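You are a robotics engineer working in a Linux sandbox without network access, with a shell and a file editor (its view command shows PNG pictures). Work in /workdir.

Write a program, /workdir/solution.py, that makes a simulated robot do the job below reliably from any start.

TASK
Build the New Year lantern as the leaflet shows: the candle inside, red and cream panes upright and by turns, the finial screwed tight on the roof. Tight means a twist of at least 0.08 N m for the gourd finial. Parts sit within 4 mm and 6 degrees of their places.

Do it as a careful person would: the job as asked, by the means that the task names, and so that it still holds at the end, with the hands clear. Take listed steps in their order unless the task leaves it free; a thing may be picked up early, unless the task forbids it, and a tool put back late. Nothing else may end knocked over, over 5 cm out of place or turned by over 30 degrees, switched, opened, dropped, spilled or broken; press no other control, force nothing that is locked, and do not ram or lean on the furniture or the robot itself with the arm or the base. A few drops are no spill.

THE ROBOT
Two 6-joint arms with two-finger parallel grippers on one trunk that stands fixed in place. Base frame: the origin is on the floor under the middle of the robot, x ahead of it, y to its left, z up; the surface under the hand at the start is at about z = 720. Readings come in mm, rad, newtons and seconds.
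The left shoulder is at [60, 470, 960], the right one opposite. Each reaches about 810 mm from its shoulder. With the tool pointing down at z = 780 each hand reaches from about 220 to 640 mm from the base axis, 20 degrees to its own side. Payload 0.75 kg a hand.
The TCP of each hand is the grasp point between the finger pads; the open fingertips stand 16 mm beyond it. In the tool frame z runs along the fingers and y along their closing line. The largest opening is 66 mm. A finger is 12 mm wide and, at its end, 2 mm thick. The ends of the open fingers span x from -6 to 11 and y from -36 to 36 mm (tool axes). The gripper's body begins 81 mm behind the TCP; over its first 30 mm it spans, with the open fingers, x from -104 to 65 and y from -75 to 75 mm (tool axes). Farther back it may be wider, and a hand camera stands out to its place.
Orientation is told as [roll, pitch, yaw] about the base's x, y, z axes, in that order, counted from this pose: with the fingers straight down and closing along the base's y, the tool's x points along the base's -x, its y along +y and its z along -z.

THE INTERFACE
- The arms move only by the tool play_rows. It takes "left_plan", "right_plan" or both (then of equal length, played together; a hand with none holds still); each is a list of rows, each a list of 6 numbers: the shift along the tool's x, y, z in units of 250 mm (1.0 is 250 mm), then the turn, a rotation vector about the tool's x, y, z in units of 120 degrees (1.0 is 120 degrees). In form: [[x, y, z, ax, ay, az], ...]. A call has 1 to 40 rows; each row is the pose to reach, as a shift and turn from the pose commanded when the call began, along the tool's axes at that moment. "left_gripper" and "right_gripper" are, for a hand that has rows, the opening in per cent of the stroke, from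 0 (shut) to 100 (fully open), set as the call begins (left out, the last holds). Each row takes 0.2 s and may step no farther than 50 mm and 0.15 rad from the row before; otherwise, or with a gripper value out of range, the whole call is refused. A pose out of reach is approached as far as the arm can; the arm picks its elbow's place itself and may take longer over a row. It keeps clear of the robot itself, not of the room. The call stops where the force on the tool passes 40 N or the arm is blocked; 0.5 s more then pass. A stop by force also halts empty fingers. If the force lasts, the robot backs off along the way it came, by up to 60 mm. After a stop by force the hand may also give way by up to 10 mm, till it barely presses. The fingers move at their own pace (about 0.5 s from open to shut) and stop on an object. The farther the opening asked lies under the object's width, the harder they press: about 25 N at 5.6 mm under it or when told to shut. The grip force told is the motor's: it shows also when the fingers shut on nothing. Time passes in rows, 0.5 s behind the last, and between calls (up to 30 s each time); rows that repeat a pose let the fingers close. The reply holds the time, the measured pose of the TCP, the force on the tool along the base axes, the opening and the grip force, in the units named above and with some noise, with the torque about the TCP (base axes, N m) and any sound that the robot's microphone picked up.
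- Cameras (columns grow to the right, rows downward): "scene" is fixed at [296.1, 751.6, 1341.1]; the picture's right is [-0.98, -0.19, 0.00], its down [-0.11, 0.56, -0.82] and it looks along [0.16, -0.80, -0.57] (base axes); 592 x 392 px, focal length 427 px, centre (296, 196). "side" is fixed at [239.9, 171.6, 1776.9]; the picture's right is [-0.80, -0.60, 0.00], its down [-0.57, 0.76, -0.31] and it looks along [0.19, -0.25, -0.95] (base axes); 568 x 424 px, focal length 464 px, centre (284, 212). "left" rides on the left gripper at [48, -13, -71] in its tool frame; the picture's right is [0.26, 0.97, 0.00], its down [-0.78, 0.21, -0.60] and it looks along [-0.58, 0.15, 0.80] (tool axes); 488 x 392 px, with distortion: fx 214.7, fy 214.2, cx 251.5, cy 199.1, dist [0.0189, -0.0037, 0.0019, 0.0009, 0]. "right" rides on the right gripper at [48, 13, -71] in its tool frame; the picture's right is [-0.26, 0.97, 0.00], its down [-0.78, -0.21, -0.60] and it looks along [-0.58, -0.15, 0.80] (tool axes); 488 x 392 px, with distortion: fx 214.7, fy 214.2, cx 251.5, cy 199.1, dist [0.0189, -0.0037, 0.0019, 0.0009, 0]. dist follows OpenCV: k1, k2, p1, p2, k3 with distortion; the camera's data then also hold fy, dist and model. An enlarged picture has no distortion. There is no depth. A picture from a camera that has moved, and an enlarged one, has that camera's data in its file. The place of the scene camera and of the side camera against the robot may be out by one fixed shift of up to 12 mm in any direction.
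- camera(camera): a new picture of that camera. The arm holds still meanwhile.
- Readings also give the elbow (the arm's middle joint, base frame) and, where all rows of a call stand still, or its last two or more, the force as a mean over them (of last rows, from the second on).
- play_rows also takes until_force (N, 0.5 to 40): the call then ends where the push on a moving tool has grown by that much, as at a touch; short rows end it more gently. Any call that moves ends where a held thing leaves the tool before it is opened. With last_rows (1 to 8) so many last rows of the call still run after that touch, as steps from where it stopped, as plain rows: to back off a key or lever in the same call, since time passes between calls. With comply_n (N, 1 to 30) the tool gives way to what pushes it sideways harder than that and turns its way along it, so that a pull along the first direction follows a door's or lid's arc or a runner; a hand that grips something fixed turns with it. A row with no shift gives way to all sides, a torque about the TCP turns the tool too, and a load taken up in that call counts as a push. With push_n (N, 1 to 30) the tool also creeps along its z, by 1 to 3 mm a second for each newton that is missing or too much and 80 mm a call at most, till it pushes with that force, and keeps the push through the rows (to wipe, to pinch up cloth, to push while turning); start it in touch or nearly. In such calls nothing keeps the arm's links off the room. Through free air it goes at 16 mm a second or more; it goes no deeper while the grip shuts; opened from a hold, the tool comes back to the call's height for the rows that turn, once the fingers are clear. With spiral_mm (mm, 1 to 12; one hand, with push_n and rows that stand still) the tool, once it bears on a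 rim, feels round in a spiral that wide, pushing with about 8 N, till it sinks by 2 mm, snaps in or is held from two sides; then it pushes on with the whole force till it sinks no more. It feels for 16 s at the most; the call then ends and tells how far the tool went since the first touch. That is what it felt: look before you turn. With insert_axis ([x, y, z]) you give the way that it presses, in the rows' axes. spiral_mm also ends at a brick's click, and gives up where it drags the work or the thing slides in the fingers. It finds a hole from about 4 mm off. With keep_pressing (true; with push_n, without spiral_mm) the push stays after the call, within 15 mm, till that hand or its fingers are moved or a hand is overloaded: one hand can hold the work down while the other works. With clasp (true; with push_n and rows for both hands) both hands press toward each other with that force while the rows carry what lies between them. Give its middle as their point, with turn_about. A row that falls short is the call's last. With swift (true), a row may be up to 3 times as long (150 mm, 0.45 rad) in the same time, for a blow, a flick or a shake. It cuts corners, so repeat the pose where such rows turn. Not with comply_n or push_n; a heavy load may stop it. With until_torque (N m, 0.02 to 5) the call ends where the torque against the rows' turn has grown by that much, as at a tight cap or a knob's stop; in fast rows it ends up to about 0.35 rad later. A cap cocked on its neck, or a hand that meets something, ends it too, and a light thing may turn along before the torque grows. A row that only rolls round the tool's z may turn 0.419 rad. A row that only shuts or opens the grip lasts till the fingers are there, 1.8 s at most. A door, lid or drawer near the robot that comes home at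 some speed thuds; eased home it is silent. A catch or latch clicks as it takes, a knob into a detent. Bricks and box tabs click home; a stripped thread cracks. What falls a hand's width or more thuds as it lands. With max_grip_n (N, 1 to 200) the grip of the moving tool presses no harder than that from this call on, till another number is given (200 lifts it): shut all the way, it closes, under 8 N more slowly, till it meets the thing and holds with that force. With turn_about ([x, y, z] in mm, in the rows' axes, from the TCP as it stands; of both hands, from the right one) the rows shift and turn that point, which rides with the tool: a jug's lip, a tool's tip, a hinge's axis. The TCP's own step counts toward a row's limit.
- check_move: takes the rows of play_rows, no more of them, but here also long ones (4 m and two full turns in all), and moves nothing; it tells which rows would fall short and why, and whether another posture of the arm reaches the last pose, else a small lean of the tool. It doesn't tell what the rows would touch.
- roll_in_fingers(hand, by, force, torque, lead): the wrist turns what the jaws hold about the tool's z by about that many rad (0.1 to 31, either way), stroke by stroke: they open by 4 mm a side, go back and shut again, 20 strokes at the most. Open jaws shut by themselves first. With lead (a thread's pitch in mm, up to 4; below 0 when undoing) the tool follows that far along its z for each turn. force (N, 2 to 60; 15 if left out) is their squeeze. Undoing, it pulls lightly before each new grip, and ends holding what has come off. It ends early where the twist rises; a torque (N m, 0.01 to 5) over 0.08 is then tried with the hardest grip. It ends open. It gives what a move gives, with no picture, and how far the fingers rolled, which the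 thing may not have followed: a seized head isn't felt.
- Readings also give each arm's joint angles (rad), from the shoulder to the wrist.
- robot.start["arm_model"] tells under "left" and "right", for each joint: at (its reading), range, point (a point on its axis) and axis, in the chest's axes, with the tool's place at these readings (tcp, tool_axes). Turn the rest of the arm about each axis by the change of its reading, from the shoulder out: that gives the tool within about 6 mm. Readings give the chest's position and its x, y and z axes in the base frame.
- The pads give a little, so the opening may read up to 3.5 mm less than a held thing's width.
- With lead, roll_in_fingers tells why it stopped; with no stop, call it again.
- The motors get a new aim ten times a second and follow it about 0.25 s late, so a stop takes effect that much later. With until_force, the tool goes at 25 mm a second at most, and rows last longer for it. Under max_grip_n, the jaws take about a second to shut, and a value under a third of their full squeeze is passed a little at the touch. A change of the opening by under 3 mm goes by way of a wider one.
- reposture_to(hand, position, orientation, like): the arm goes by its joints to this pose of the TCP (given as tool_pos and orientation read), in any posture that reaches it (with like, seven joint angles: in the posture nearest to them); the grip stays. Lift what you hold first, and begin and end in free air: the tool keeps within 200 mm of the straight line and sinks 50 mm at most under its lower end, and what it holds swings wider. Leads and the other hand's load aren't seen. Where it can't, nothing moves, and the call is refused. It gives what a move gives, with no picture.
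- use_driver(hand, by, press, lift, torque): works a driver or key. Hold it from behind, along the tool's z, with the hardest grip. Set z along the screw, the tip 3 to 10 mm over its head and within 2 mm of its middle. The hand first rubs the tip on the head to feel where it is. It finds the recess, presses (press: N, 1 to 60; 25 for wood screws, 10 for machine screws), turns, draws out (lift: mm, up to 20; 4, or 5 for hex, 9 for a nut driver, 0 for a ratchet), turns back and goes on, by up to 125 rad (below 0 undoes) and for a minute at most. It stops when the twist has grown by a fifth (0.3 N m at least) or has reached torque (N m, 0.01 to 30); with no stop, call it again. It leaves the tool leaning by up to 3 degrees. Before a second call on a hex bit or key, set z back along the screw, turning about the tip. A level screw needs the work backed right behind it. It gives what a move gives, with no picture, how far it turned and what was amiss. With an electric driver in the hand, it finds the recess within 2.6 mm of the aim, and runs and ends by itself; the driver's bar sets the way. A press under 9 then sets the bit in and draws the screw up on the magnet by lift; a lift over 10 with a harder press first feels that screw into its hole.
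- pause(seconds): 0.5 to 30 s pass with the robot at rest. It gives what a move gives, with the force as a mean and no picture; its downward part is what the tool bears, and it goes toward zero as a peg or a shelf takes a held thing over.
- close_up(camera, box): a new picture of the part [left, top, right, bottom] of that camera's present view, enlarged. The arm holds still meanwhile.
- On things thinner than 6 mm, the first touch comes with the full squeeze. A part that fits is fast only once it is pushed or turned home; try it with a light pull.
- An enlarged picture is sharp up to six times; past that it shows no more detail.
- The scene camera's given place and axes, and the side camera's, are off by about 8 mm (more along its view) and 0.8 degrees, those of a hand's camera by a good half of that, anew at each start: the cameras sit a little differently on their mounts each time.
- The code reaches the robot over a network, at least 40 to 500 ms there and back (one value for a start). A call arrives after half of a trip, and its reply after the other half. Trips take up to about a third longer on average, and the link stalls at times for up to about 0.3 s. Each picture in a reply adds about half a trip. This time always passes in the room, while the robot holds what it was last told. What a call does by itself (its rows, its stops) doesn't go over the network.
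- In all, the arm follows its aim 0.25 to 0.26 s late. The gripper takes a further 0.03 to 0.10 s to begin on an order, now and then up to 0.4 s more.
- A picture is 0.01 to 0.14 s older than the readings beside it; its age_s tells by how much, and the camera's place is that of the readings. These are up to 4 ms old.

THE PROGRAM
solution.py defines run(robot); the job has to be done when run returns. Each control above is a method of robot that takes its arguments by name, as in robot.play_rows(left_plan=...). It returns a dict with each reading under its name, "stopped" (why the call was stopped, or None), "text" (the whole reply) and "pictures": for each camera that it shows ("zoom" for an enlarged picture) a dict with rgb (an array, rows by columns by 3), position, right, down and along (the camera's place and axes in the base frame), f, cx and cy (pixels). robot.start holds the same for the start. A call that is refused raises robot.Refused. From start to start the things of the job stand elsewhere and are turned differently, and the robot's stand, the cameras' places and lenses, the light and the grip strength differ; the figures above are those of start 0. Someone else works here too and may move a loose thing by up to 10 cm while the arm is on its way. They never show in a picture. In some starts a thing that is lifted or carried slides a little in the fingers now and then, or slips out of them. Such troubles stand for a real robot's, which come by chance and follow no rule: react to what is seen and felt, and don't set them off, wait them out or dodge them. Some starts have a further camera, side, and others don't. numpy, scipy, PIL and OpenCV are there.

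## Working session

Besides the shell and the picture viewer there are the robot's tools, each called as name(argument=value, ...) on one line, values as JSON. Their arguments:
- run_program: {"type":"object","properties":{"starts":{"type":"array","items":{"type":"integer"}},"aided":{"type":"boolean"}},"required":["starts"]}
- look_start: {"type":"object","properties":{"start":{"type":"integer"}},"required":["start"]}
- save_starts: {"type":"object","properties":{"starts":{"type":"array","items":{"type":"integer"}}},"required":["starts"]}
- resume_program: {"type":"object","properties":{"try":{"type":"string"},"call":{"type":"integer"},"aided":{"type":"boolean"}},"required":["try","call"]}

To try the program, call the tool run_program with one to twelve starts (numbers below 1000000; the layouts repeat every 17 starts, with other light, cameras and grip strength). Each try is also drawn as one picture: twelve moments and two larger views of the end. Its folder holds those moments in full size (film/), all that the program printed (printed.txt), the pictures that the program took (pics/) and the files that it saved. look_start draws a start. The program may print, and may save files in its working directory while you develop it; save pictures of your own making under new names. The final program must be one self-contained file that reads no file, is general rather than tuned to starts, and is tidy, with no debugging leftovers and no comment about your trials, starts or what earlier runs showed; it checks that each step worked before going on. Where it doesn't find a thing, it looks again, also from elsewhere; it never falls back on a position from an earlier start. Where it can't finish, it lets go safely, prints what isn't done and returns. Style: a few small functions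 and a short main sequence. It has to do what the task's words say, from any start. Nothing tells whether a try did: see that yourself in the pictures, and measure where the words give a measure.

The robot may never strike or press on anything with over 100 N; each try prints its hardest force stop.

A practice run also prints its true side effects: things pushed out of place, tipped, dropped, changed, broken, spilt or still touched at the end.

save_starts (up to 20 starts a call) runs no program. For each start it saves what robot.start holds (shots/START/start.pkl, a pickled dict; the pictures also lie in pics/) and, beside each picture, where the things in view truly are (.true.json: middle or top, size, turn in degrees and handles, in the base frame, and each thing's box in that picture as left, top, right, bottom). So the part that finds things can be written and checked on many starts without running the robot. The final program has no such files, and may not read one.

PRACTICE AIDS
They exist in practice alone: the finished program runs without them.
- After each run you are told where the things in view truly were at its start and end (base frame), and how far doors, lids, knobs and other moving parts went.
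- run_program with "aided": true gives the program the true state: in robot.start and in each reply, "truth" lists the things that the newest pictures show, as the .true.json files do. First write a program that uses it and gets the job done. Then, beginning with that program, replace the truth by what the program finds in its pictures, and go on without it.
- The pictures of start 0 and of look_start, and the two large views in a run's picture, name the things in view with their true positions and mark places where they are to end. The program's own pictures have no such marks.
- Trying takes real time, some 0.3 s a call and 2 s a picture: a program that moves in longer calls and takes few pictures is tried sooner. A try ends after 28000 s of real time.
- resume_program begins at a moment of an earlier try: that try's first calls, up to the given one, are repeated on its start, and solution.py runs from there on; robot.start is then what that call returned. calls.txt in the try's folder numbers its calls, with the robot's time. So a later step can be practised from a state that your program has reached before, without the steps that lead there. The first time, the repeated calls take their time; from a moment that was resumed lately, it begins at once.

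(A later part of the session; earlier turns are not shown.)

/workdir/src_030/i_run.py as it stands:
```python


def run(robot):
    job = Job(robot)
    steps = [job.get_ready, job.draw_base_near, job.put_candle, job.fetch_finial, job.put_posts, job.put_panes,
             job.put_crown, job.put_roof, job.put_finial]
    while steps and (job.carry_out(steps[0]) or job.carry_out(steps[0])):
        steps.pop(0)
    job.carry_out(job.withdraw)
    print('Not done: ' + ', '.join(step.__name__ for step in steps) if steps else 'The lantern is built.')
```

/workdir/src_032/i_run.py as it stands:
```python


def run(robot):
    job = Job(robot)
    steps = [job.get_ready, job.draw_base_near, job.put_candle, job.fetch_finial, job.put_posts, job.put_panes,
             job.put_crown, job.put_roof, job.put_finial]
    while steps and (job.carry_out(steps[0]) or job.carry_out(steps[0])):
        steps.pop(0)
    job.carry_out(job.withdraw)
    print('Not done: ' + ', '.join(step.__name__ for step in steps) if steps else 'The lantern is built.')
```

```bash
cd /workdir; ls; wc -l src/*.py; cat src/h_job.py
```

```text
__pycache__
dev
pics
runs
shots
solution.py
src
src_019
src_023
src_028
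src_030
src_032
start0
tmp
  196 src/a_geometry.py
  113 src/b_parts.py
  148 src/c_vision.py
   86 src/d_world.py
  226 src/e_arm.py
  209 src/f_look.py
  118 src/g_moves.py
  502 src/h_job.py
   10 src/i_run.py
 1608 total


# ---------------------------------------------------------------- taking and setting down

LOOKOUTS = {'base': [(450, 0, 740), (330, 0, 740)],
            'candle': [(590, 300, 730), (540, 200, 730), (620, 400, 730)],
            'post': [(450, 290, 790), (450, 210, 790), (450, 390, 790)],
            'red pane': [(470, -315, 780), (470, -240, 780), (470, -400, 780)],
            'roof': [(600, -340, 750), (620, -220, 750)],
            'finial': [(660, 220, 730), (660, 100, 730), (680, 340, 730), (430, 0, 730)]}
LOOKOUTS.update({'crown': LOOKOUTS['candle'], 'cream pane': LOOKOUTS['red pane']})
Plan = namedtuple('Plan', 'cost arm grasp goal')


def clear_of(thing, G):
    """How far to rise from grasp G till the fingertips are well over the thing."""
    return thing.shape.cloud[:, 2].max() + 25 - apply(G, PAD)[2]


def all_ways(spot, turns=1):
    """Poses at a spot, turned every way that differs for a thing that looks alike so many times in a turn."""
    return [pose(spot) @ turned(yaw * DEG) for yaw in range(0, 360 // turns, 15)]


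class Hands(Cell):
    """Takes things and sets them in, steering by what the cameras see."""

    def find(self, arm, kinds, points=()):
        """Looks round, from one direction after another, till no thing of these kinds is missing."""
        for tilt, turn in (25, 0), (25, 30), (25, -30), (8, 0):
            for point in [*points, *LOOKOUTS[kinds[0].name]]:
                if self.missing(*kinds) and self.view(arm, np.array(point, float), 340, tilt, turn):
                    for sought in [[FINIAL], [FALLEN]] if kinds[0].name == 'finial' else [kinds]:
                        self.search(arm, sought)
        if self.missing(*kinds):
            raise Trouble('the %s was not found' % self.missing(*kinds)[0].kind.name)

    def find_again(self, arm, thing):
        """Looks for a thing that is not where it was expected."""
        thing.found = False
        self.find(arm, [thing.kind], [(*thing.pose[:2, 3], TABLE + 30)])

    def spot(self, arm, thing):
        """Whether a look finds a thing where it was last seen, or a little off; if not, it is sought."""
        for amount, askew in (1, thing.kind.askew / 2), (5, 3 * bool(thing.rack)):
            thing.blur(doubt([amount, amount, 0.2], [askew, askew, amount * (thing.kind.turns < ROUND)]))
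            if self.look(arm, thing):
                return True
        self.find_again(arm, thing)
        return False

    def attempt(self, action, arm, thing, *details):
        """Tells whether an action with a thing worked; finds the thing again if it slips out."""
        try:
            return action(arm, thing, *details)
        except Slipped:
            arm.held = None
            thing.hang(None)
            self.find_again(arm, thing)
            return False

    def persist(self, action, arm, thing, *details):
        if not any(self.attempt(action, arm, thing, *details) for _ in range(7)):
            raise Trouble('the %s could not be put in its place' % thing.kind.name)

    def settle(self, arm, target, near, tries=4, free=True):
        """Brings the hand, or what it holds, near a pose, going by the readings."""
        moving = arm.held or arm.hand
        for attempt in range(tries):
            if within(target, moving.pose, near * (1 + attempt / 8)) or arm.glide(target @ inv(moving.pose) @ arm.pose, free=free):
                break

    def steer(self, arm, host, target, watch, near):
        """Settles and looks by turns, till a look confirms the pose in the host's axes."""
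        for attempt in range(5):
            self.settle(arm, host.pose @ target, near * (1 + attempt / 8 if attempt else 3))
            if not watch():
                return False
            if within(host.pose @ target, (arm.held or arm.hand).pose, near * (1.2 + attempt / 6)):
                return True
        return False

    def plan_grasp(self, arm, thing, grasps, goals, rise):
        """The easiest grasp, in the thing's axes, that also lets it be set down at one of the goals."""
        best, opening = Plan(np.inf, arm, None, None), thing.kind.opening
        for G in grasps:
            ways = [S @ G for S in thing.alike()]
            camera_low = max(TABLE + 60 - (thing.pose @ G @ arm.camera.T)[2, 3], 0) / 15
            cost, i = self.choose(arm, [thing.pose @ way for way in ways], 50, opening, thing, extra=camera_low)
            if cost < best.cost:
                ends = [goal @ way for goal in goals for way in ways]
                more, j = self.choose(arm, ends, rise, opening, thing)
                if cost + more < best.cost:
                    best = Plan(cost + more, arm, ways[i], ends[j] @ inv(ways[i]))
        return best

    def take(self, arm, thing, plan, lift=45.0):
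        """Tells whether the thing hangs in the fingers; if not, they are open and clear of it."""
        if plan.cost == np.inf:
            raise Trouble('the %s is out of reach' % thing.kind.name)
        self.travel(arm, thing.pose @ raised(plan.grasp, clear_of(thing, plan.grasp)), thing.kind.opening)
        if not self.spot(arm, thing):
            return False
        if self.steer(arm, thing, plan.grasp, lambda: self.look(arm, thing), doubt([1.5, 1.0, 1.5], 1.5)):
            arm.grip(0)
            if any(abs(arm.width + 1 - width) < 3 for width in thing.kind.widths) and self.lift(arm, thing, plan.grasp, lift):
                return True
        self.let_go(arm, thing)
        thing.blur(doubt([3, 3, 1.5], [2, 2, 3 * (thing.kind.turns < ROUND)]))
        return False

    def lift(self, arm, thing, G, height):
        """Lifts the thing between the shut fingers and sees how it lies in them."""
        if thing.parent is None:
            thing.origin = thing.pose
        thing.put(arm.hand, inv(G), doubt(0.15, 0.2))
        arm.held, thing.rack = thing, None
        self.loosen(arm, 1.5)
        arm.glide(raised(arm.pose, height))
        if self.see_held(arm):
            return True
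        arm.glide(raised(arm.pose, -height), free=False)
        return False

    def see_held(self, arm):
        """Whether a look finds the held thing, also if it has slid far."""
        if self.look(arm, arm.held):
            return True
        self.loosen(arm, 6)
        return bool(self.look(arm, arm.held))

    def let_go(self, arm, thing):
        if arm.held:
            arm.held = None
            thing.hang(None)
        arm.grip(thing.kind.opening)
        arm.glide(raised(arm.pose, clear_of(thing, inv(thing.pose) @ arm.pose)))

    def set_down(self, arm, place):
        thing = arm.held
        arm.glide(raised(place, -1.5) @ inv(thing.T), 4, free=False)
        self.let_go(arm, thing)
        thing.expect(place, 3, 2 * (thing.kind.turns < ROUND))

    def put_back(self, arm):
        """Returns the held thing to where it was taken."""
        thing = arm.held
        self.travel(arm, raised(thing.origin, 45) @ inv(thing.T))
        self.see_held(arm)
        self.settle(arm, raised(thing.origin, 25), doubt([0.8, 0.8, 3], 1.0))
        self.set_down(arm, thing.origin)
        thing.rack = thing.kind.rack

    def plan_shift(self, arm, thing, grasps, spot, extra):
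        """The easiest way to stand a thing at another spot on the table."""
        plan = self.plan_grasp(arm, thing, grasps, all_ways((*spot[:2], TABLE), thing.kind.turns), 40)
        return plan._replace(cost=plan.cost + extra)

    def stand(self, arm, thing):
        """Sets the held thing down where it hangs, and sees that it stands there."""
        self.see_held(arm)
        self.set_down(arm, pose((*thing.pose[:2, 3], TABLE)) @ turned(heading(thing.pose[:, 0])))
        self.view(arm, thing.pose[:3, 3], 280)
        self.spot(arm, thing)

    def slide(self, arm, thing, plan):
        """Moves a thing in a straight line, just over the table."""
        if self.take(arm, thing, plan, 3):
            arm.glide(raised(plan.goal, 3) @ inv(thing.T), 16)
            self.stand(arm, thing)

    def carry(self, arm, thing, plan):
        if self.take(arm, thing, plan, 45 if apart(thing.pose, self.base.pose) < 150 else 90):
            self.travel(arm, raised(plan.goal, 40) @ inv(thing.T))
            if thing.kind is FALLEN and lean(plan.goal @ LYING) < DEG:
                thing.kind = FINIAL
                thing.put(arm.hand, thing.T @ LYING, doubt(1.0, 2.0))
            self.stand(arm, thing)

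    def watch(self, arm, host, in_doubt=False):
        """Finds the held thing and its host with both cameras; in doubt, the other hand's goes first."""
        for again in in_doubt, True, True:
            eyes = [self.other(arm), arm] if again else [arm, self.other(arm)]
            seen = [t for eye in eyes for t in self.look(eye, arm.held, host, wide=eye is not arm)]
            if arm.held not in seen:
                self.loosen(arm, 5)
            elif host not in seen:
                self.base.blur(doubt([6, 6, 0], [0, 0, 3]))
            else:
                return True
        raise Trouble('the %s is not where it should be' % (host if arm.held in seen else arm.held).kind.name)

    def bring(self, arm, host, seat):
        """Carries the held thing to just over its seat; gives the seat, turned as suits the arm."""
        thing, (depth, _, rise) = arm.held, WAY_IN[arm.held.kind.name]
        seats = [seat @ S for S in thing.alike()]
        _, i = self.choose(arm, [host.pose @ S @ inv(thing.T) for S in seats], rise, thing.kind.opening)
        if i is None:
            raise Trouble('the place for the %s is out of reach' % thing.kind.name)
        self.travel(arm, host.pose @ raised(seats[i], rise) @ inv(thing.T))
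        self.watch(arm, host)
        if rise > depth + 15:
            self.settle(arm, host.pose @ raised(seats[i], rise - 3), doubt([2.0, 2.0, 5], 1.5))
            arm.glide(host.pose @ raised(seats[i], depth + 10) @ inv(thing.T))
        return seats[i]

    def set_in(self, arm, host, seat):
        """Lowers the held thing well into its seat, and eases the push."""
        depth, slack, _ = WAY_IN[arm.held.kind.name]
        for _ in range(4):
            self.steer(arm, host, raised(seat, depth + 4), lambda: self.watch(arm, host), doubt([slack / 2] * 2 + [2.5], 1.0))
            short = self.lower(arm, host, seat, depth)
            if short < depth / 2:
                return self.settle(arm, host.pose @ raised(seat, short - 2), doubt([1.2, 1.2, 2.5], 1.5), 2, free=False)
            arm.glide(host.pose @ raised(seat, depth + 12) @ inv(arm.held.T))
            self.loosen(arm, 2)
            host.blur(doubt([0.5, 0.5, 0], [0, 0, 0.3]))
            self.watch(arm, host, in_doubt=True)
        raise Trouble('the %s does not go in' % arm.held.kind.name)

    def lower(self, arm, host, seat, depth):
        """Goes down in stages for as long as the held thing follows; gives how far over its seat it ends."""
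        for height in [depth - 7] * (depth > 10) + [-1]:
            arm.glide(host.pose @ raised(seat, height) @ inv(arm.held.T), 4, free=False)
            short = between(host.pose @ seat, arm.held.pose)[2]
            if short > height + 3.5:
                break
        return short

    def inspect(self, arm, thing, host, amount=1):
        """Whether either camera finds a thing in its seat, allowing for this amount of doubt."""
        thing.put(host, thing.seat, amount * doubt([0.7, 0.7, 1.0], [1.5, 1.5, 0.7]))
        self.base.blur(doubt([0.3, 0.3, 0], [0, 0, 0.2]))
        return thing in self.look(arm, thing, host) + self.look(self.other(arm), thing, host, wide=True)

    def seated(self, arm, thing, host):
        return any(self.inspect(arm, thing, host, amount) and thing.sits() for amount in (1, 4))

    def slip_off(self, arm, pane):
        """Draws the barely open fingers up from a pane's top, which leaves it upright in its wide slot."""
        arm.grip(7)
        arm.glide(raised(arm.pose, clear_of(pane, pane.grasp)), 4)
        arm.grip(28)

    def straighten(self, arm, pane):
        """For as long as the pane under the hand is seen to lean, takes it by the top again."""
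        for _ in range(6):
            seen = self.inspect(arm, pane, self.base)
            foot, slant = between(pane.seat, pane.T)[[0, 4]]
            if not seen or abs(slant) < min(0.7 + 0.15 * pane.tries, 1.4) * DEG:
                return
            over_foot, pane.tries = self.base.pose @ pane.seat @ pose(foot * X) @ pane.grasp, pane.tries + 1
            arm.glide(over_foot, 6)
            self.settle(arm, over_foot, doubt([3, 0.4, 3], 1.0), 2, free=False)
            self.slip_off(arm, pane)

    def leave(self, arm, thing, host, seat):
        """Lets go of a thing in its seat; tells whether it is seen to sit well there."""
        arm.held, thing.seat, thing.grasp, thing.tries = None, seat, inv(thing.T), thing.tries + 1
        thing.hang(host)
        if thing in self.all(RED, CREAM):
            self.slip_off(arm, thing)
            self.straighten(arm, thing)
        else:
            self.let_go(arm, thing)
        return self.seated(arm, thing, host)


# ---------------------------------------------------------------- the steps

SITE = pose((290, -72, TABLE))   # where both arms reach all round the lantern
STROKE = 2.7                     # how far the wrist may roll either way
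HOME = 69.9                      # the finial's height in the roof's axes when it is screwed down
TIGHT = 0.11                     # N m, beyond the wrist's own friction


class Job(Hands):
    def __init__(self, robot):
        super().__init__(robot)
        self.base, self.candle, self.crown, self.roof, self.finial = self.all(BASE, CANDLE, CROWN, ROOF, FINIAL)

    def get_ready(self):
        """Calibrates each hand on its fingers and on the base, and finds the parts."""
        for arm in self.arms:
            arm.anchor()
            self.look_at_fingers(arm)
        for arm in self.right, self.left:
            self.travel(arm, self.home(arm))
        trays = {self.right: [[RED, CREAM], [ROOF]], self.left: [[POST], [CANDLE, CROWN]]}
        for arm in self.right, self.left:
            self.travel(arm, arm.radial(np.array([300, 160 * arm.sign, 1000.0]), 22 * DEG))
            self.look(arm, self.base) if self.base.found else self.search(arm, [BASE])
            self.find(arm, [BASE])
            for distance, tilt, turn in (330, 45, -25), (300, 20, 30):
                self.view(arm, self.base.pose[:3, 3], distance, tilt, turn)
                self.look(arm, self.base)
            for kinds in trays[arm]:
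                self.find(arm, kinds)
            self.withdraw()

    def strain_on_way(self, plan):
        if plan.cost == np.inf:
            return np.inf
        return max(strain(q) for q in plan.arm.line(self.base.pose @ plan.grasp, plan.goal @ plan.grasp))

    def draw_base_near(self):
        """Slides the base to the site; from far out, in stages and with the nearer arm."""
        for _ in range(8):
            if apart(self.base.pose, SITE) < 15:
                self.observe(self.right, 40)
                if self.spot(self.right, self.base):
                    return
            self.withdraw()
            start, way = self.base.pose[:3, 3], (SITE - self.base.pose)[:3, 3]
            plans = [self.plan_shift(arm, self.base, BASE.grasps, start + share * way, 6 * (1 - share) + (arm is self.left))
                     for arm in self.arms for share in (1, 0.6, 0.35, 0.2)]
            plan = min(plans, key=lambda plan: plan.cost + 0.2 * self.strain_on_way(plan))
            self.attempt(self.slide, plan.arm, self.base, plan)
        raise Trouble('the base could not be drawn near')

    def observe(self, arm, height, distance=360, tilt=48):
        if not self.view(arm, self.base.pose[:3, 3] + height * Z, distance, tilt):
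            raise Trouble('there is no place to watch from')

    def fit_in(self, arm, thing, host, seat):
        rise = WAY_IN[thing.kind.name].rise
        if not thing.done and self.take(arm, thing, self.plan_grasp(arm, thing, thing.kind.grasps, [host.pose @ seat], rise)):
            place = self.bring(arm, host, seat)
            self.set_in(arm, host, place)
            thing.done = self.leave(arm, thing, host, place)
        return thing.done

    def fill(self, arm, kind, seats):
        """Fits the parts of a kind into the base: the seats far from the arm first, and the parts near the base."""
        for seat in sorted(seats, key=lambda seat: -apart(self.base.pose @ seat, arm.shoulder)):
            there = [t for t in self.all(kind) if apart(t.pose, self.base.pose @ seat) < 15]
            waiting = sorted((t for t in self.all(kind) if not t.done), key=lambda t: 2 * t.pose[0, 3] + abs(t.pose[1, 3]))
            self.persist(self.fit_in, arm, (there + waiting)[0], self.base, seat)

    def put_candle(self):
        self.draw_base_near()
        self.persist(self.fit_in, self.left, self.candle, self.base, pose(20.2 * Z))

    def put_posts(self):
        self.observe(self.right, 40)
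        self.fill(self.left, POST, [turned(k * SIXTH) @ pose((SOCKET, 0, 21)) for k in range(6)])

    def put_panes(self):
        self.observe(self.left, 70, 400)
        slots = [turned((k + 0.5) * SIXTH) @ pose((SLOT, 0, 20)) for k in range(6)]
        self.fill(self.right, RED, slots[::2])
        self.fill(self.right, CREAM, slots[1::2])
        for pane in sorted(self.all(RED, CREAM), key=lambda pane: heading(pane.seat[:, 3])):
            self.check_pane(self.right, pane)

    def check_pane(self, arm, pane):
        """Looks at a pane once more, for it may tip over when another is set in."""
        self.travel(arm, self.base.pose @ pane.seat @ raised(pane.grasp, clear_of(pane, pane.grasp)), 28)
        self.straighten(arm, pane)
        pane.done = self.seated(arm, pane, self.base)
        if not pane.done:
            raise Trouble('a pane does not stand straight')

    def put_crown(self):
        self.observe(self.right, 80, 380, 40)
        self.persist(self.fit_in, self.left, self.crown, self.base, pose(148 * Z))

    def put_roof(self):
        self.observe(self.left, 150)
        self.persist(self.fit_in, self.right, self.roof, self.crown, pose(9 * Z))

    def from_above(self, spot):
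        """How hard it is for the right hand to take the finial from straight above at a spot."""
        return self.choose(self.right, [T @ FROM_ABOVE[0] for T in all_ways(spot)], 50, FINIAL.opening, self.finial)[0]

    def plan_fetch(self, spots):
        plans = [self.plan_shift(arm, self.finial, grasps, spot, extra + (arm is self.right) + ease)
                 for spot, ease in zip(spots, map(self.from_above, spots))
                 for arm in self.arms for grasps, extra in ((FINIAL.grasps, 0), (BY_THE_KNOB, 2))]
        return min(plans, key=lambda plan: plan.cost)

    def plan_rescue(self, spots):
        """A way to stand the fallen finial up at a spot or, failing that, to lay it there the better for that."""
        places = [T for spot in sorted(spots, key=self.from_above)[:6] for T in all_ways(spot)]
        handy = [T for T in places for arm in self.arms
                 if self.choose(arm, [T @ G for G in TO_STAND_UP], 50, FALLEN.opening, self.finial)[0] < 1.5]
        for grasps, goals in (TO_STAND_UP, [T @ inv(LYING) for T in places]), (FALLEN.grasps, handy), (ANYHOW, places):
            plan = min((self.plan_grasp(arm, self.finial, grasps, goals, 40) for arm in self.arms), key=lambda plan: plan.cost)
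            if plan.cost < np.inf:
                break
        return plan

    def fetch_finial(self):
        """Brings the finial to where the right hand can take it from straight above."""
        self.travel(self.right, self.home(self.right))
        self.find(self.left, [FINIAL])
        spots = [self.base.pose[:3, 3] + spin(a * DEG * Z) @ (r * X) for r in (168, 183) for a in (-14, -7, 0, 7)]
        for _ in range(10):
            self.withdraw()
            if self.finial.kind is FINIAL and self.from_above(self.finial.pose[:3, 3]) < 4:
                return
            plan = self.plan_fetch(spots) if self.finial.kind is FINIAL else self.plan_rescue(spots)
            self.attempt(self.carry, plan.arm, self.finial, plan)
        raise Trouble('the finial could not be fetched')

    def start_finial(self, arm, finial):
        """Sets the finial on the stud and gives it its first turn."""
        self.fetch_finial()
        self.observe(self.left, 200)
        seat = pose(77 * Z)
        if not self.take(arm, finial, self.plan_grasp(arm, finial, FROM_ABOVE, [self.roof.pose @ seat], 20)):
            return False
        seat = self.bring(arm, self.roof, seat)
        self.steer(arm, self.roof, raised(seat, 7), lambda: self.watch(arm, self.roof), doubt([0.6, 0.6, 2], 0.7))
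        arm.glide(self.roof.pose @ raised(seat, -1) @ inv(finial.T), 3, free=False)
        arm.held = None
        finial.put(self.roof, raised(seat, -1), doubt([0.5, 0.5, 1.5], 1.0))
        arm.bear(8)
        arm.roll(0.7, 0.1)
        arm.bear(0)
        return self.finial_height(arm) < seat[2, 3]

    def finial_height(self, arm):
        """Opens the fingers and sees how high the finial sits on the roof."""
        arm.grip(36)
        for amount in 1, 3, 8:
            self.finial.blur(doubt([0.2, 0.2, 1], [0.3, 0.3, 0]))
            self.roof.blur(doubt([0.3, 0.3, 0.1], [0.1, 0.1, 1.5]))
            self.base.blur(amount * doubt([0.7, 0.7, 0], [0, 0, 1.5]))
            seen = self.look(self.other(arm), self.finial, self.roof, self.crown, wide=True) + self.look(arm, self.finial, self.roof)
            if self.finial in seen and self.roof in seen:
                return self.finial.T[2, 3]
        arm.glide(raised(arm.pose, 50))
        raise Slipped('the finial is not on the roof')

    def wind_back(self, arm, height):
        """Turns the open hand back for a new stroke and centres it on the finial, the pads this high on it."""
        arm.roll(-STROKE - arm.links.read[5])
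        turn = turned(heading((inv(self.roof.pose) @ arm.pose)[:3, 1]) - np.pi / 2)
        G = grasp((-PAD[0], 0, self.finial.T[2, 3] + height), 0)
        self.settle(arm, self.roof.pose @ turn @ G, doubt([0.8, 0.8, 1.5], 0.7))

    def run_down(self, arm):
        """A quick stroke, which leaves the finial loose."""
        arm.grip(0)
        arm.bear(10)
        arm.roll(STROKE - arm.links.read[5], until_torque=0.1)
        return False

    def tighten(self, arm, force):
        """A slow stroke that feels for the seat and goes on there in steps; tells whether the finial got tight."""
        idle = np.mean([arm.twist() for _ in range(4)][1:])
        arm.grip(0)
        arm.bear(0.8 * force)
        if not any(arm.roll(1.6, 0.08, until_torque=0.06) for _ in range(3)):
            return False
        arm.bear(force)
        twists = [arm.twist(), arm.twist()]
        while len(twists) < 10 and np.mean(twists[-2:]) < idle + TIGHT:
            twists.append(arm.twist())
        return np.mean(twists[-2:]) >= idle + TIGHT

    def screw_down(self, arm, finial):
        """Turns the finial till it is tight, bearing down on its shoulder so that the posts do not twist into the panes.

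        If the fingers slip on the knob, the last strokes take it by the body.
        """
        for height, force in 11 * [(31, 25)] + 4 * [(13, 8)]:
            self.wind_back(arm, height)
            tight = self.tighten(arm, force) if finial.T[2, 3] < HOME + 1.6 else self.run_down(arm)
            arm.bear(0)
            tight = self.finial_height(arm) < HOME + 0.8 and tight
            if tight:
                break
        self.let_go(arm, finial)
        return tight

    def put_finial(self):
        if self.finial.parent is not self.roof:
            self.persist(self.start_finial, self.right, self.finial)
        if not self.attempt(self.screw_down, self.right, self.finial):
            raise Trouble('the finial does not get tight')
        if not (self.roof.sits() and self.crown.sits()):
            raise Trouble('the roof has shifted')

    def carry_out(self, step):
        """Tells whether a step worked; if not, it says why and empties the hands."""
        try:
            step()
            return True
        except (Trouble, self.robot.Refused) as trouble:
            print('%s: %s' % (step.__name__, trouble))
        for arm in (arm for arm in self.arms if arm.held):
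            thing = arm.held
            try:
                self.put_back(arm)
            except (Trouble, self.robot.Refused):
                arm.held = None
                thing.hang(None)
                arm.glide(raised(arm.pose, TABLE - thing.pose[2, 3]), until_force=15)
                self.let_go(arm, thing)
        return False
```

```bash
cd /workdir; cat src/e_arm.py src/i_run.py
```

```text
# ---------------------------------------------------------------- the arms

UPPER, FORE, HAND = 305.9, 300.0, 200.0
DOWN = turned(np.pi, Y)


def forward(q):
    """The tool's pose in the shoulder's axes, and each joint's axis and a point on it."""
    R, point, axes, points = np.eye(3), np.zeros(3), [], []
    for angle, axis, link in zip(q, (Z, Y, Y, Z, Y, Z), (0, UPPER, FORE, 0, HAND, 0)):
        axes.append(R @ axis)
        points.append(point)
        R = R @ spin(angle * axis)
        point = point + link * R[:, 2]
    return pose(point, R), np.array(axes), np.array(points)


def inverse(T):
    """The joint angles, elbow up, for a tool pose in the shoulder's axes."""
    wrist = T[:3, 3] - HAND * T[:3, 2]
    bend = np.arccos(np.clip((wrist @ wrist - UPPER ** 2 - FORE ** 2) / (2 * UPPER * FORE), -1, 1))
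    rise = np.arctan2(length(wrist[:2]), wrist[2]) - np.arctan2(FORE * np.sin(bend), UPPER + FORE * np.cos(bend))
    M = (spin(heading(wrist) * Z) @ spin((rise + bend) * Y)).T @ T[:3, :3]
    way = 1 if M[0, 2] >= 0 else -1
    return np.array([heading(wrist), rise, bend, np.arctan2(way * M[1, 2], way * M[0, 2]),
                     way * np.arccos(np.clip(M[2, 2], -1, 1)), np.arctan2(way * M[2, 1], -way * M[2, 0])])


def strain(q):
    """0 for an easy posture, growing toward the limits of the joints, infinite beyond them."""
    if not (q[1] < 1.41 and 0.25 < q[2] < 2.6 and abs(q[3]) < 1.3 and 0.13 < q[4] < 2.08 and abs(q[5]) < 2.7):
        return np.inf
    near_limits = np.maximum([q[1] - 1.28, 0.85 - q[2], 0.5 - q[2], 0.5 - q[4], 0.25 - q[4]], 0) @ [20, 4, 10, 2, 8]
    return near_limits + 0.2 * (abs(q[3]) + abs(q[5]))


def camera_pose(picture):
    axes = np.c_[picture['right'], picture['down'], picture['along']]
    return pose(picture['position'], Rotation.from_matrix(axes).as_matrix())


def eased(n):
    t = np.arange(1, n + 1) / n
    return t * t * (3 - 2 * t)


class Links:
    """The arm from shoulder to tool, with the errors of its joints: offsets, and sag under its weight."""

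    def __init__(self, known, stand):
        self.stand, self.slot = stand, known.enrol(self, 12)
        self.errors, self.read = np.zeros(12), np.zeros(6)
        known.P[self.slot, self.slot] = np.diag(np.repeat([0.03, 0.008], 6) ** 2)

    def absorb(self, step):
        self.errors += step

    @staticmethod
    def load(q):
        T, axes, points = forward(q)
        return -np.cross(axes, apply(T, -130 * Z) - points)[:, 2] / [400, 400, 300, 70, 70, 70]

    def true(self, read):
        return read + self.errors[:6] + self.errors[6:] * self.load(read)

    def reading(self, q):
        return q - self.errors[:6] - self.errors[6:] * self.load(q - self.errors[:6])

    def locate(self):
        (S, J), (T, axes, points) = self.stand.locate(), forward(self.true(self.read))
        joints = np.vstack([(np.cross(axes, T[:3, 3] - points) @ T[:3, :3]).T, (axes @ T[:3, :3]).T])
        J = adjoint(inv(T)) @ J
        J[:, self.slot] = np.c_[joints, joints * self.load(self.read)]
        return S @ T, J

    @property
    def pose(self):
        return self.stand.pose @ forward(self.true(self.read))[0]


class Arm:
    """Brings the true tool to a pose, leading each soft joint by what its friction holds it back."""
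    SLOP = doubt(0.45, 0.12)
    HEAVY = np.array([0, 1, 1, 0, 0, 0])
    SAG, PLAY, GIVE = np.array([[0, 20.2, 7.2, 3.3, 3.3, 0], [2.3, 16.5, 6.5, 2.6, 3.5, 2.5], [0, 1.5, 1.15, 0, 0, 0]]) / 1e3

    def __init__(self, robot, known, side):
        self.robot, self.known, self.side, self.held = robot, known, side, None
        self.sign = 1 if side == 'left' else -1
        self.shoulder = pose(robot.start['chest position'] + np.array(robot.start['arm_model'][side]['point'][1]))
        self.links = Links(known, Frame(known, None, self.shoulder, doubt(1.0, 0.2)))
        self.hand = Frame(known, self.links, pose(), self.SLOP)
        self.note(robot.start)
        self.camera = Frame(known, self.hand, inv(self.told) @ camera_pose(robot.start['pictures'][side]), doubt(4.0, 0.5))
        self.sag, self.play, self.command = self.SAG, self.PLAY, self.told

    def note(self, reply):
        """Takes in the readings; the slop wanders the more, the farther the tool has gone."""
        self.reply, self.width, before = reply, reply[self.side + '_grip_width'], self.links.pose
        turn = Rotation.from_euler('xyz', reply[self.side + '_orientation']).as_matrix()
        self.told = pose(reply[self.side + '_tool_pos'], turn) @ DOWN
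        self.links.read = inverse(inv(self.shoulder) @ self.told)
        gone = between(before, self.links.pose)
        keep = np.exp(-(length(gone[:3]) + 200 * length(gone[3:])) / 250)
        self.hand.T = nudge(keep * between(pose(), self.hand.T))
        self.known.P[self.hand.slot] *= keep
        self.known.P[:, self.hand.slot] *= keep
        self.hand.blur(self.SLOP * np.sqrt(1 - keep ** 2))

    @property
    def pose(self):
        return self.hand.pose

    def joints(self, T):
        return inverse(inv(self.links.stand.T) @ T @ inv(self.hand.T))

    def tool(self, q):
        return self.links.stand.T @ forward(q)[0] @ self.hand.T

    def strain(self, T):
        return strain(self.links.reading(self.joints(T)))

    def radial(self, point, tilt=0.0, turn=0.0):
        """The tool at a point, its fingers leaning away from the shoulder by tilt."""
        return pose(point) @ turned(heading(point - self.shoulder[:3, 3]) + turn) @ turned(np.pi - tilt, Y)

    def shape(self, opening=None, case=True):
        return gripper_shape(round(self.width if opening is None else opening), -self.sign * case)

    def anchor(self):
        """Makes the commanded pose known again, which rows count from."""
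        self.command = self.shoulder @ forward(self.links.read - self.sag * Links.load(self.links.read))[0]
        angles = Rotation.from_matrix((self.command @ inv(DOWN))[:3, :3]).as_euler('xyz')
        try:
            self.note(self.robot.reposture_to(hand=self.side, position=self.command[:3, 3].tolist(), orientation=angles.tolist(),
                                              like=list(self.reply[self.side + '_joint angles'])))
        except self.robot.Refused:
            self.command = self.told

    def play_rows(self, rows, **options):
        """Plays rows in mm and rad; tells whether the arm stopped short."""
        width, plan = self.width, (np.array(rows) / np.repeat([250, 120 * DEG], 3)).tolist()
        self.note(self.robot.play_rows(**{self.side + '_plan': plan}, **options))
        self.command, text = self.command @ nudge(rows[-1]), self.reply['text']
        stopped = bool(self.reply['stopped']) or 'hand out of reach' in text
        if stopped:
            self.anchor()
        if self.held and (self.width < 0.6 * width - 1 or 'left the tool' in text):
            raise Slipped('the %s slipped out' % self.held.kind.name)
        return stopped

    def send(self, commands, opening=None, **options):
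        """Goes through these commanded poses; tells whether the arm stopped short."""
        steps, last = [], self.command
        for T in commands:
            gone = between(last, T)
            n = 1 + int(max(length(gone[:3]) / 46, length(gone[3:]) / 0.14))
            steps += [last @ nudge(gone * (i + 1) / n) for i in range(n)]
            last = T
        if opening is not None:
            options[self.side + '_gripper'] = float(np.clip(opening / 0.66, 0, 100))
        while steps:
            rows = [between(self.command, T) for T in steps[:40]]
            rows = rows[:next((i for i, row in enumerate(rows) if length(row[3:]) > 2.8), 40)]
            if self.play_rows(rows, **options):
                return True
            steps = steps[len(rows):]
        return False

    def follow(self, path, opening=None, free=True, **options):
        """Goes through these true joint angles, one a row. In free air it learns the joints' lag.

        A joint is led while it moves and let go at the end, or it would creep on.
        """
        last, way, commands = self.links.read, np.zeros(6), []
        for q in path:
            q, load = self.links.reading(q), Links.load(q)
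            moving = np.abs(q - last) > 5e-4
            way, last = np.where(moving, np.sign(q - last), way), np.where(moving, q, last)
            rest = q - self.sag * load
            commands.append(rest + way * self.play * np.where(self.HEAVY, load, 1))
        commands += [commands[-1], rest]
        stopped = self.send([self.shoulder @ forward(q)[0] for q in commands], opening, **options)
        if free and not stopped:
            miss = 0.1 * np.clip(self.links.read - q, -0.005, 0.005) * abs(way) * self.HEAVY
            self.sag = np.clip(self.sag + miss, 0.7 * self.SAG, 1.3 * self.SAG)
            self.play = np.clip(self.play - way * miss, 0.7 * self.PLAY, 1.3 * self.PLAY)
        return stopped

    def line(self, A, B, step=25.0):
        gone = between(A, B)
        n = 2 + int(1.5 * max(length(gone[:3]), 300 * length(gone[3:])) / step)
        return [self.joints(A @ nudge(gone * t)) for t in eased(n)]

    def arc(self, A, B, step=40.0):
        a, b = self.joints(A), self.joints(B)
        n = 2 + int(1.5 * np.abs((b - a) * [550, 550, 400, 250, 300, 300]).max() / step)
        return [a + (b - a) * t for t in eased(n)]

    def glide(self, T, step=10.0, **options):
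        return self.follow(self.line(self.pose, T, step), **options)

    def bear(self, force):
        """Bears straight down with about this force, by leading the shoulder and the elbow; 0 eases off."""
        q, start = self.links.read, inverse(inv(self.shoulder) @ self.command)
        lead = force * self.GIVE - self.sag + self.play * [0, force > 0, 0, 0, 0, 0]
        self.send([self.shoulder @ forward(c)[0] for c in np.linspace(start, q + lead * Links.load(q), 5)[1:]])

    def roll(self, angle, step=0.4, **options):
        """Turns the wrist alone; tells whether it stopped short."""
        turns = np.linspace(0, angle, 2 + int(abs(angle) / step))[1:]
        return self.play_rows(np.outer(turns, [0, 0, 0, 0, 0, 1]), **options)

    def twist(self):
        """Rolls on a little; gives the mean torque that then stands against it."""
        self.roll(0.03)
        replies = [self.reply] + [self.robot.pause(seconds=0.5) for _ in range(3)]
        return -self.told[:3, 2] @ np.mean([reply[self.side + '_wrist_torque'] for reply in replies], 0)

    def grip(self, opening, **options):
        return self.send([self.command] * 3, opening, **options)

    def picture(self, box=(0, 0, 488, 392)):
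        return View(self.robot.close_up(camera=self.side, box=[int(v) for v in box])['pictures']['zoom'])


def run(robot):
    job = Job(robot)
    steps = [job.get_ready, job.put_candle, job.fetch_finial, job.put_posts, job.put_panes,
             job.put_crown, job.put_roof, job.put_finial]
    while steps and (job.carry_out(steps[0]) or job.carry_out(steps[0])):
        steps.pop(0)
    job.carry_out(job.withdraw)
    print('Not done: ' + ', '.join(step.__name__ for step in steps) if steps else 'The lantern is built.')
```

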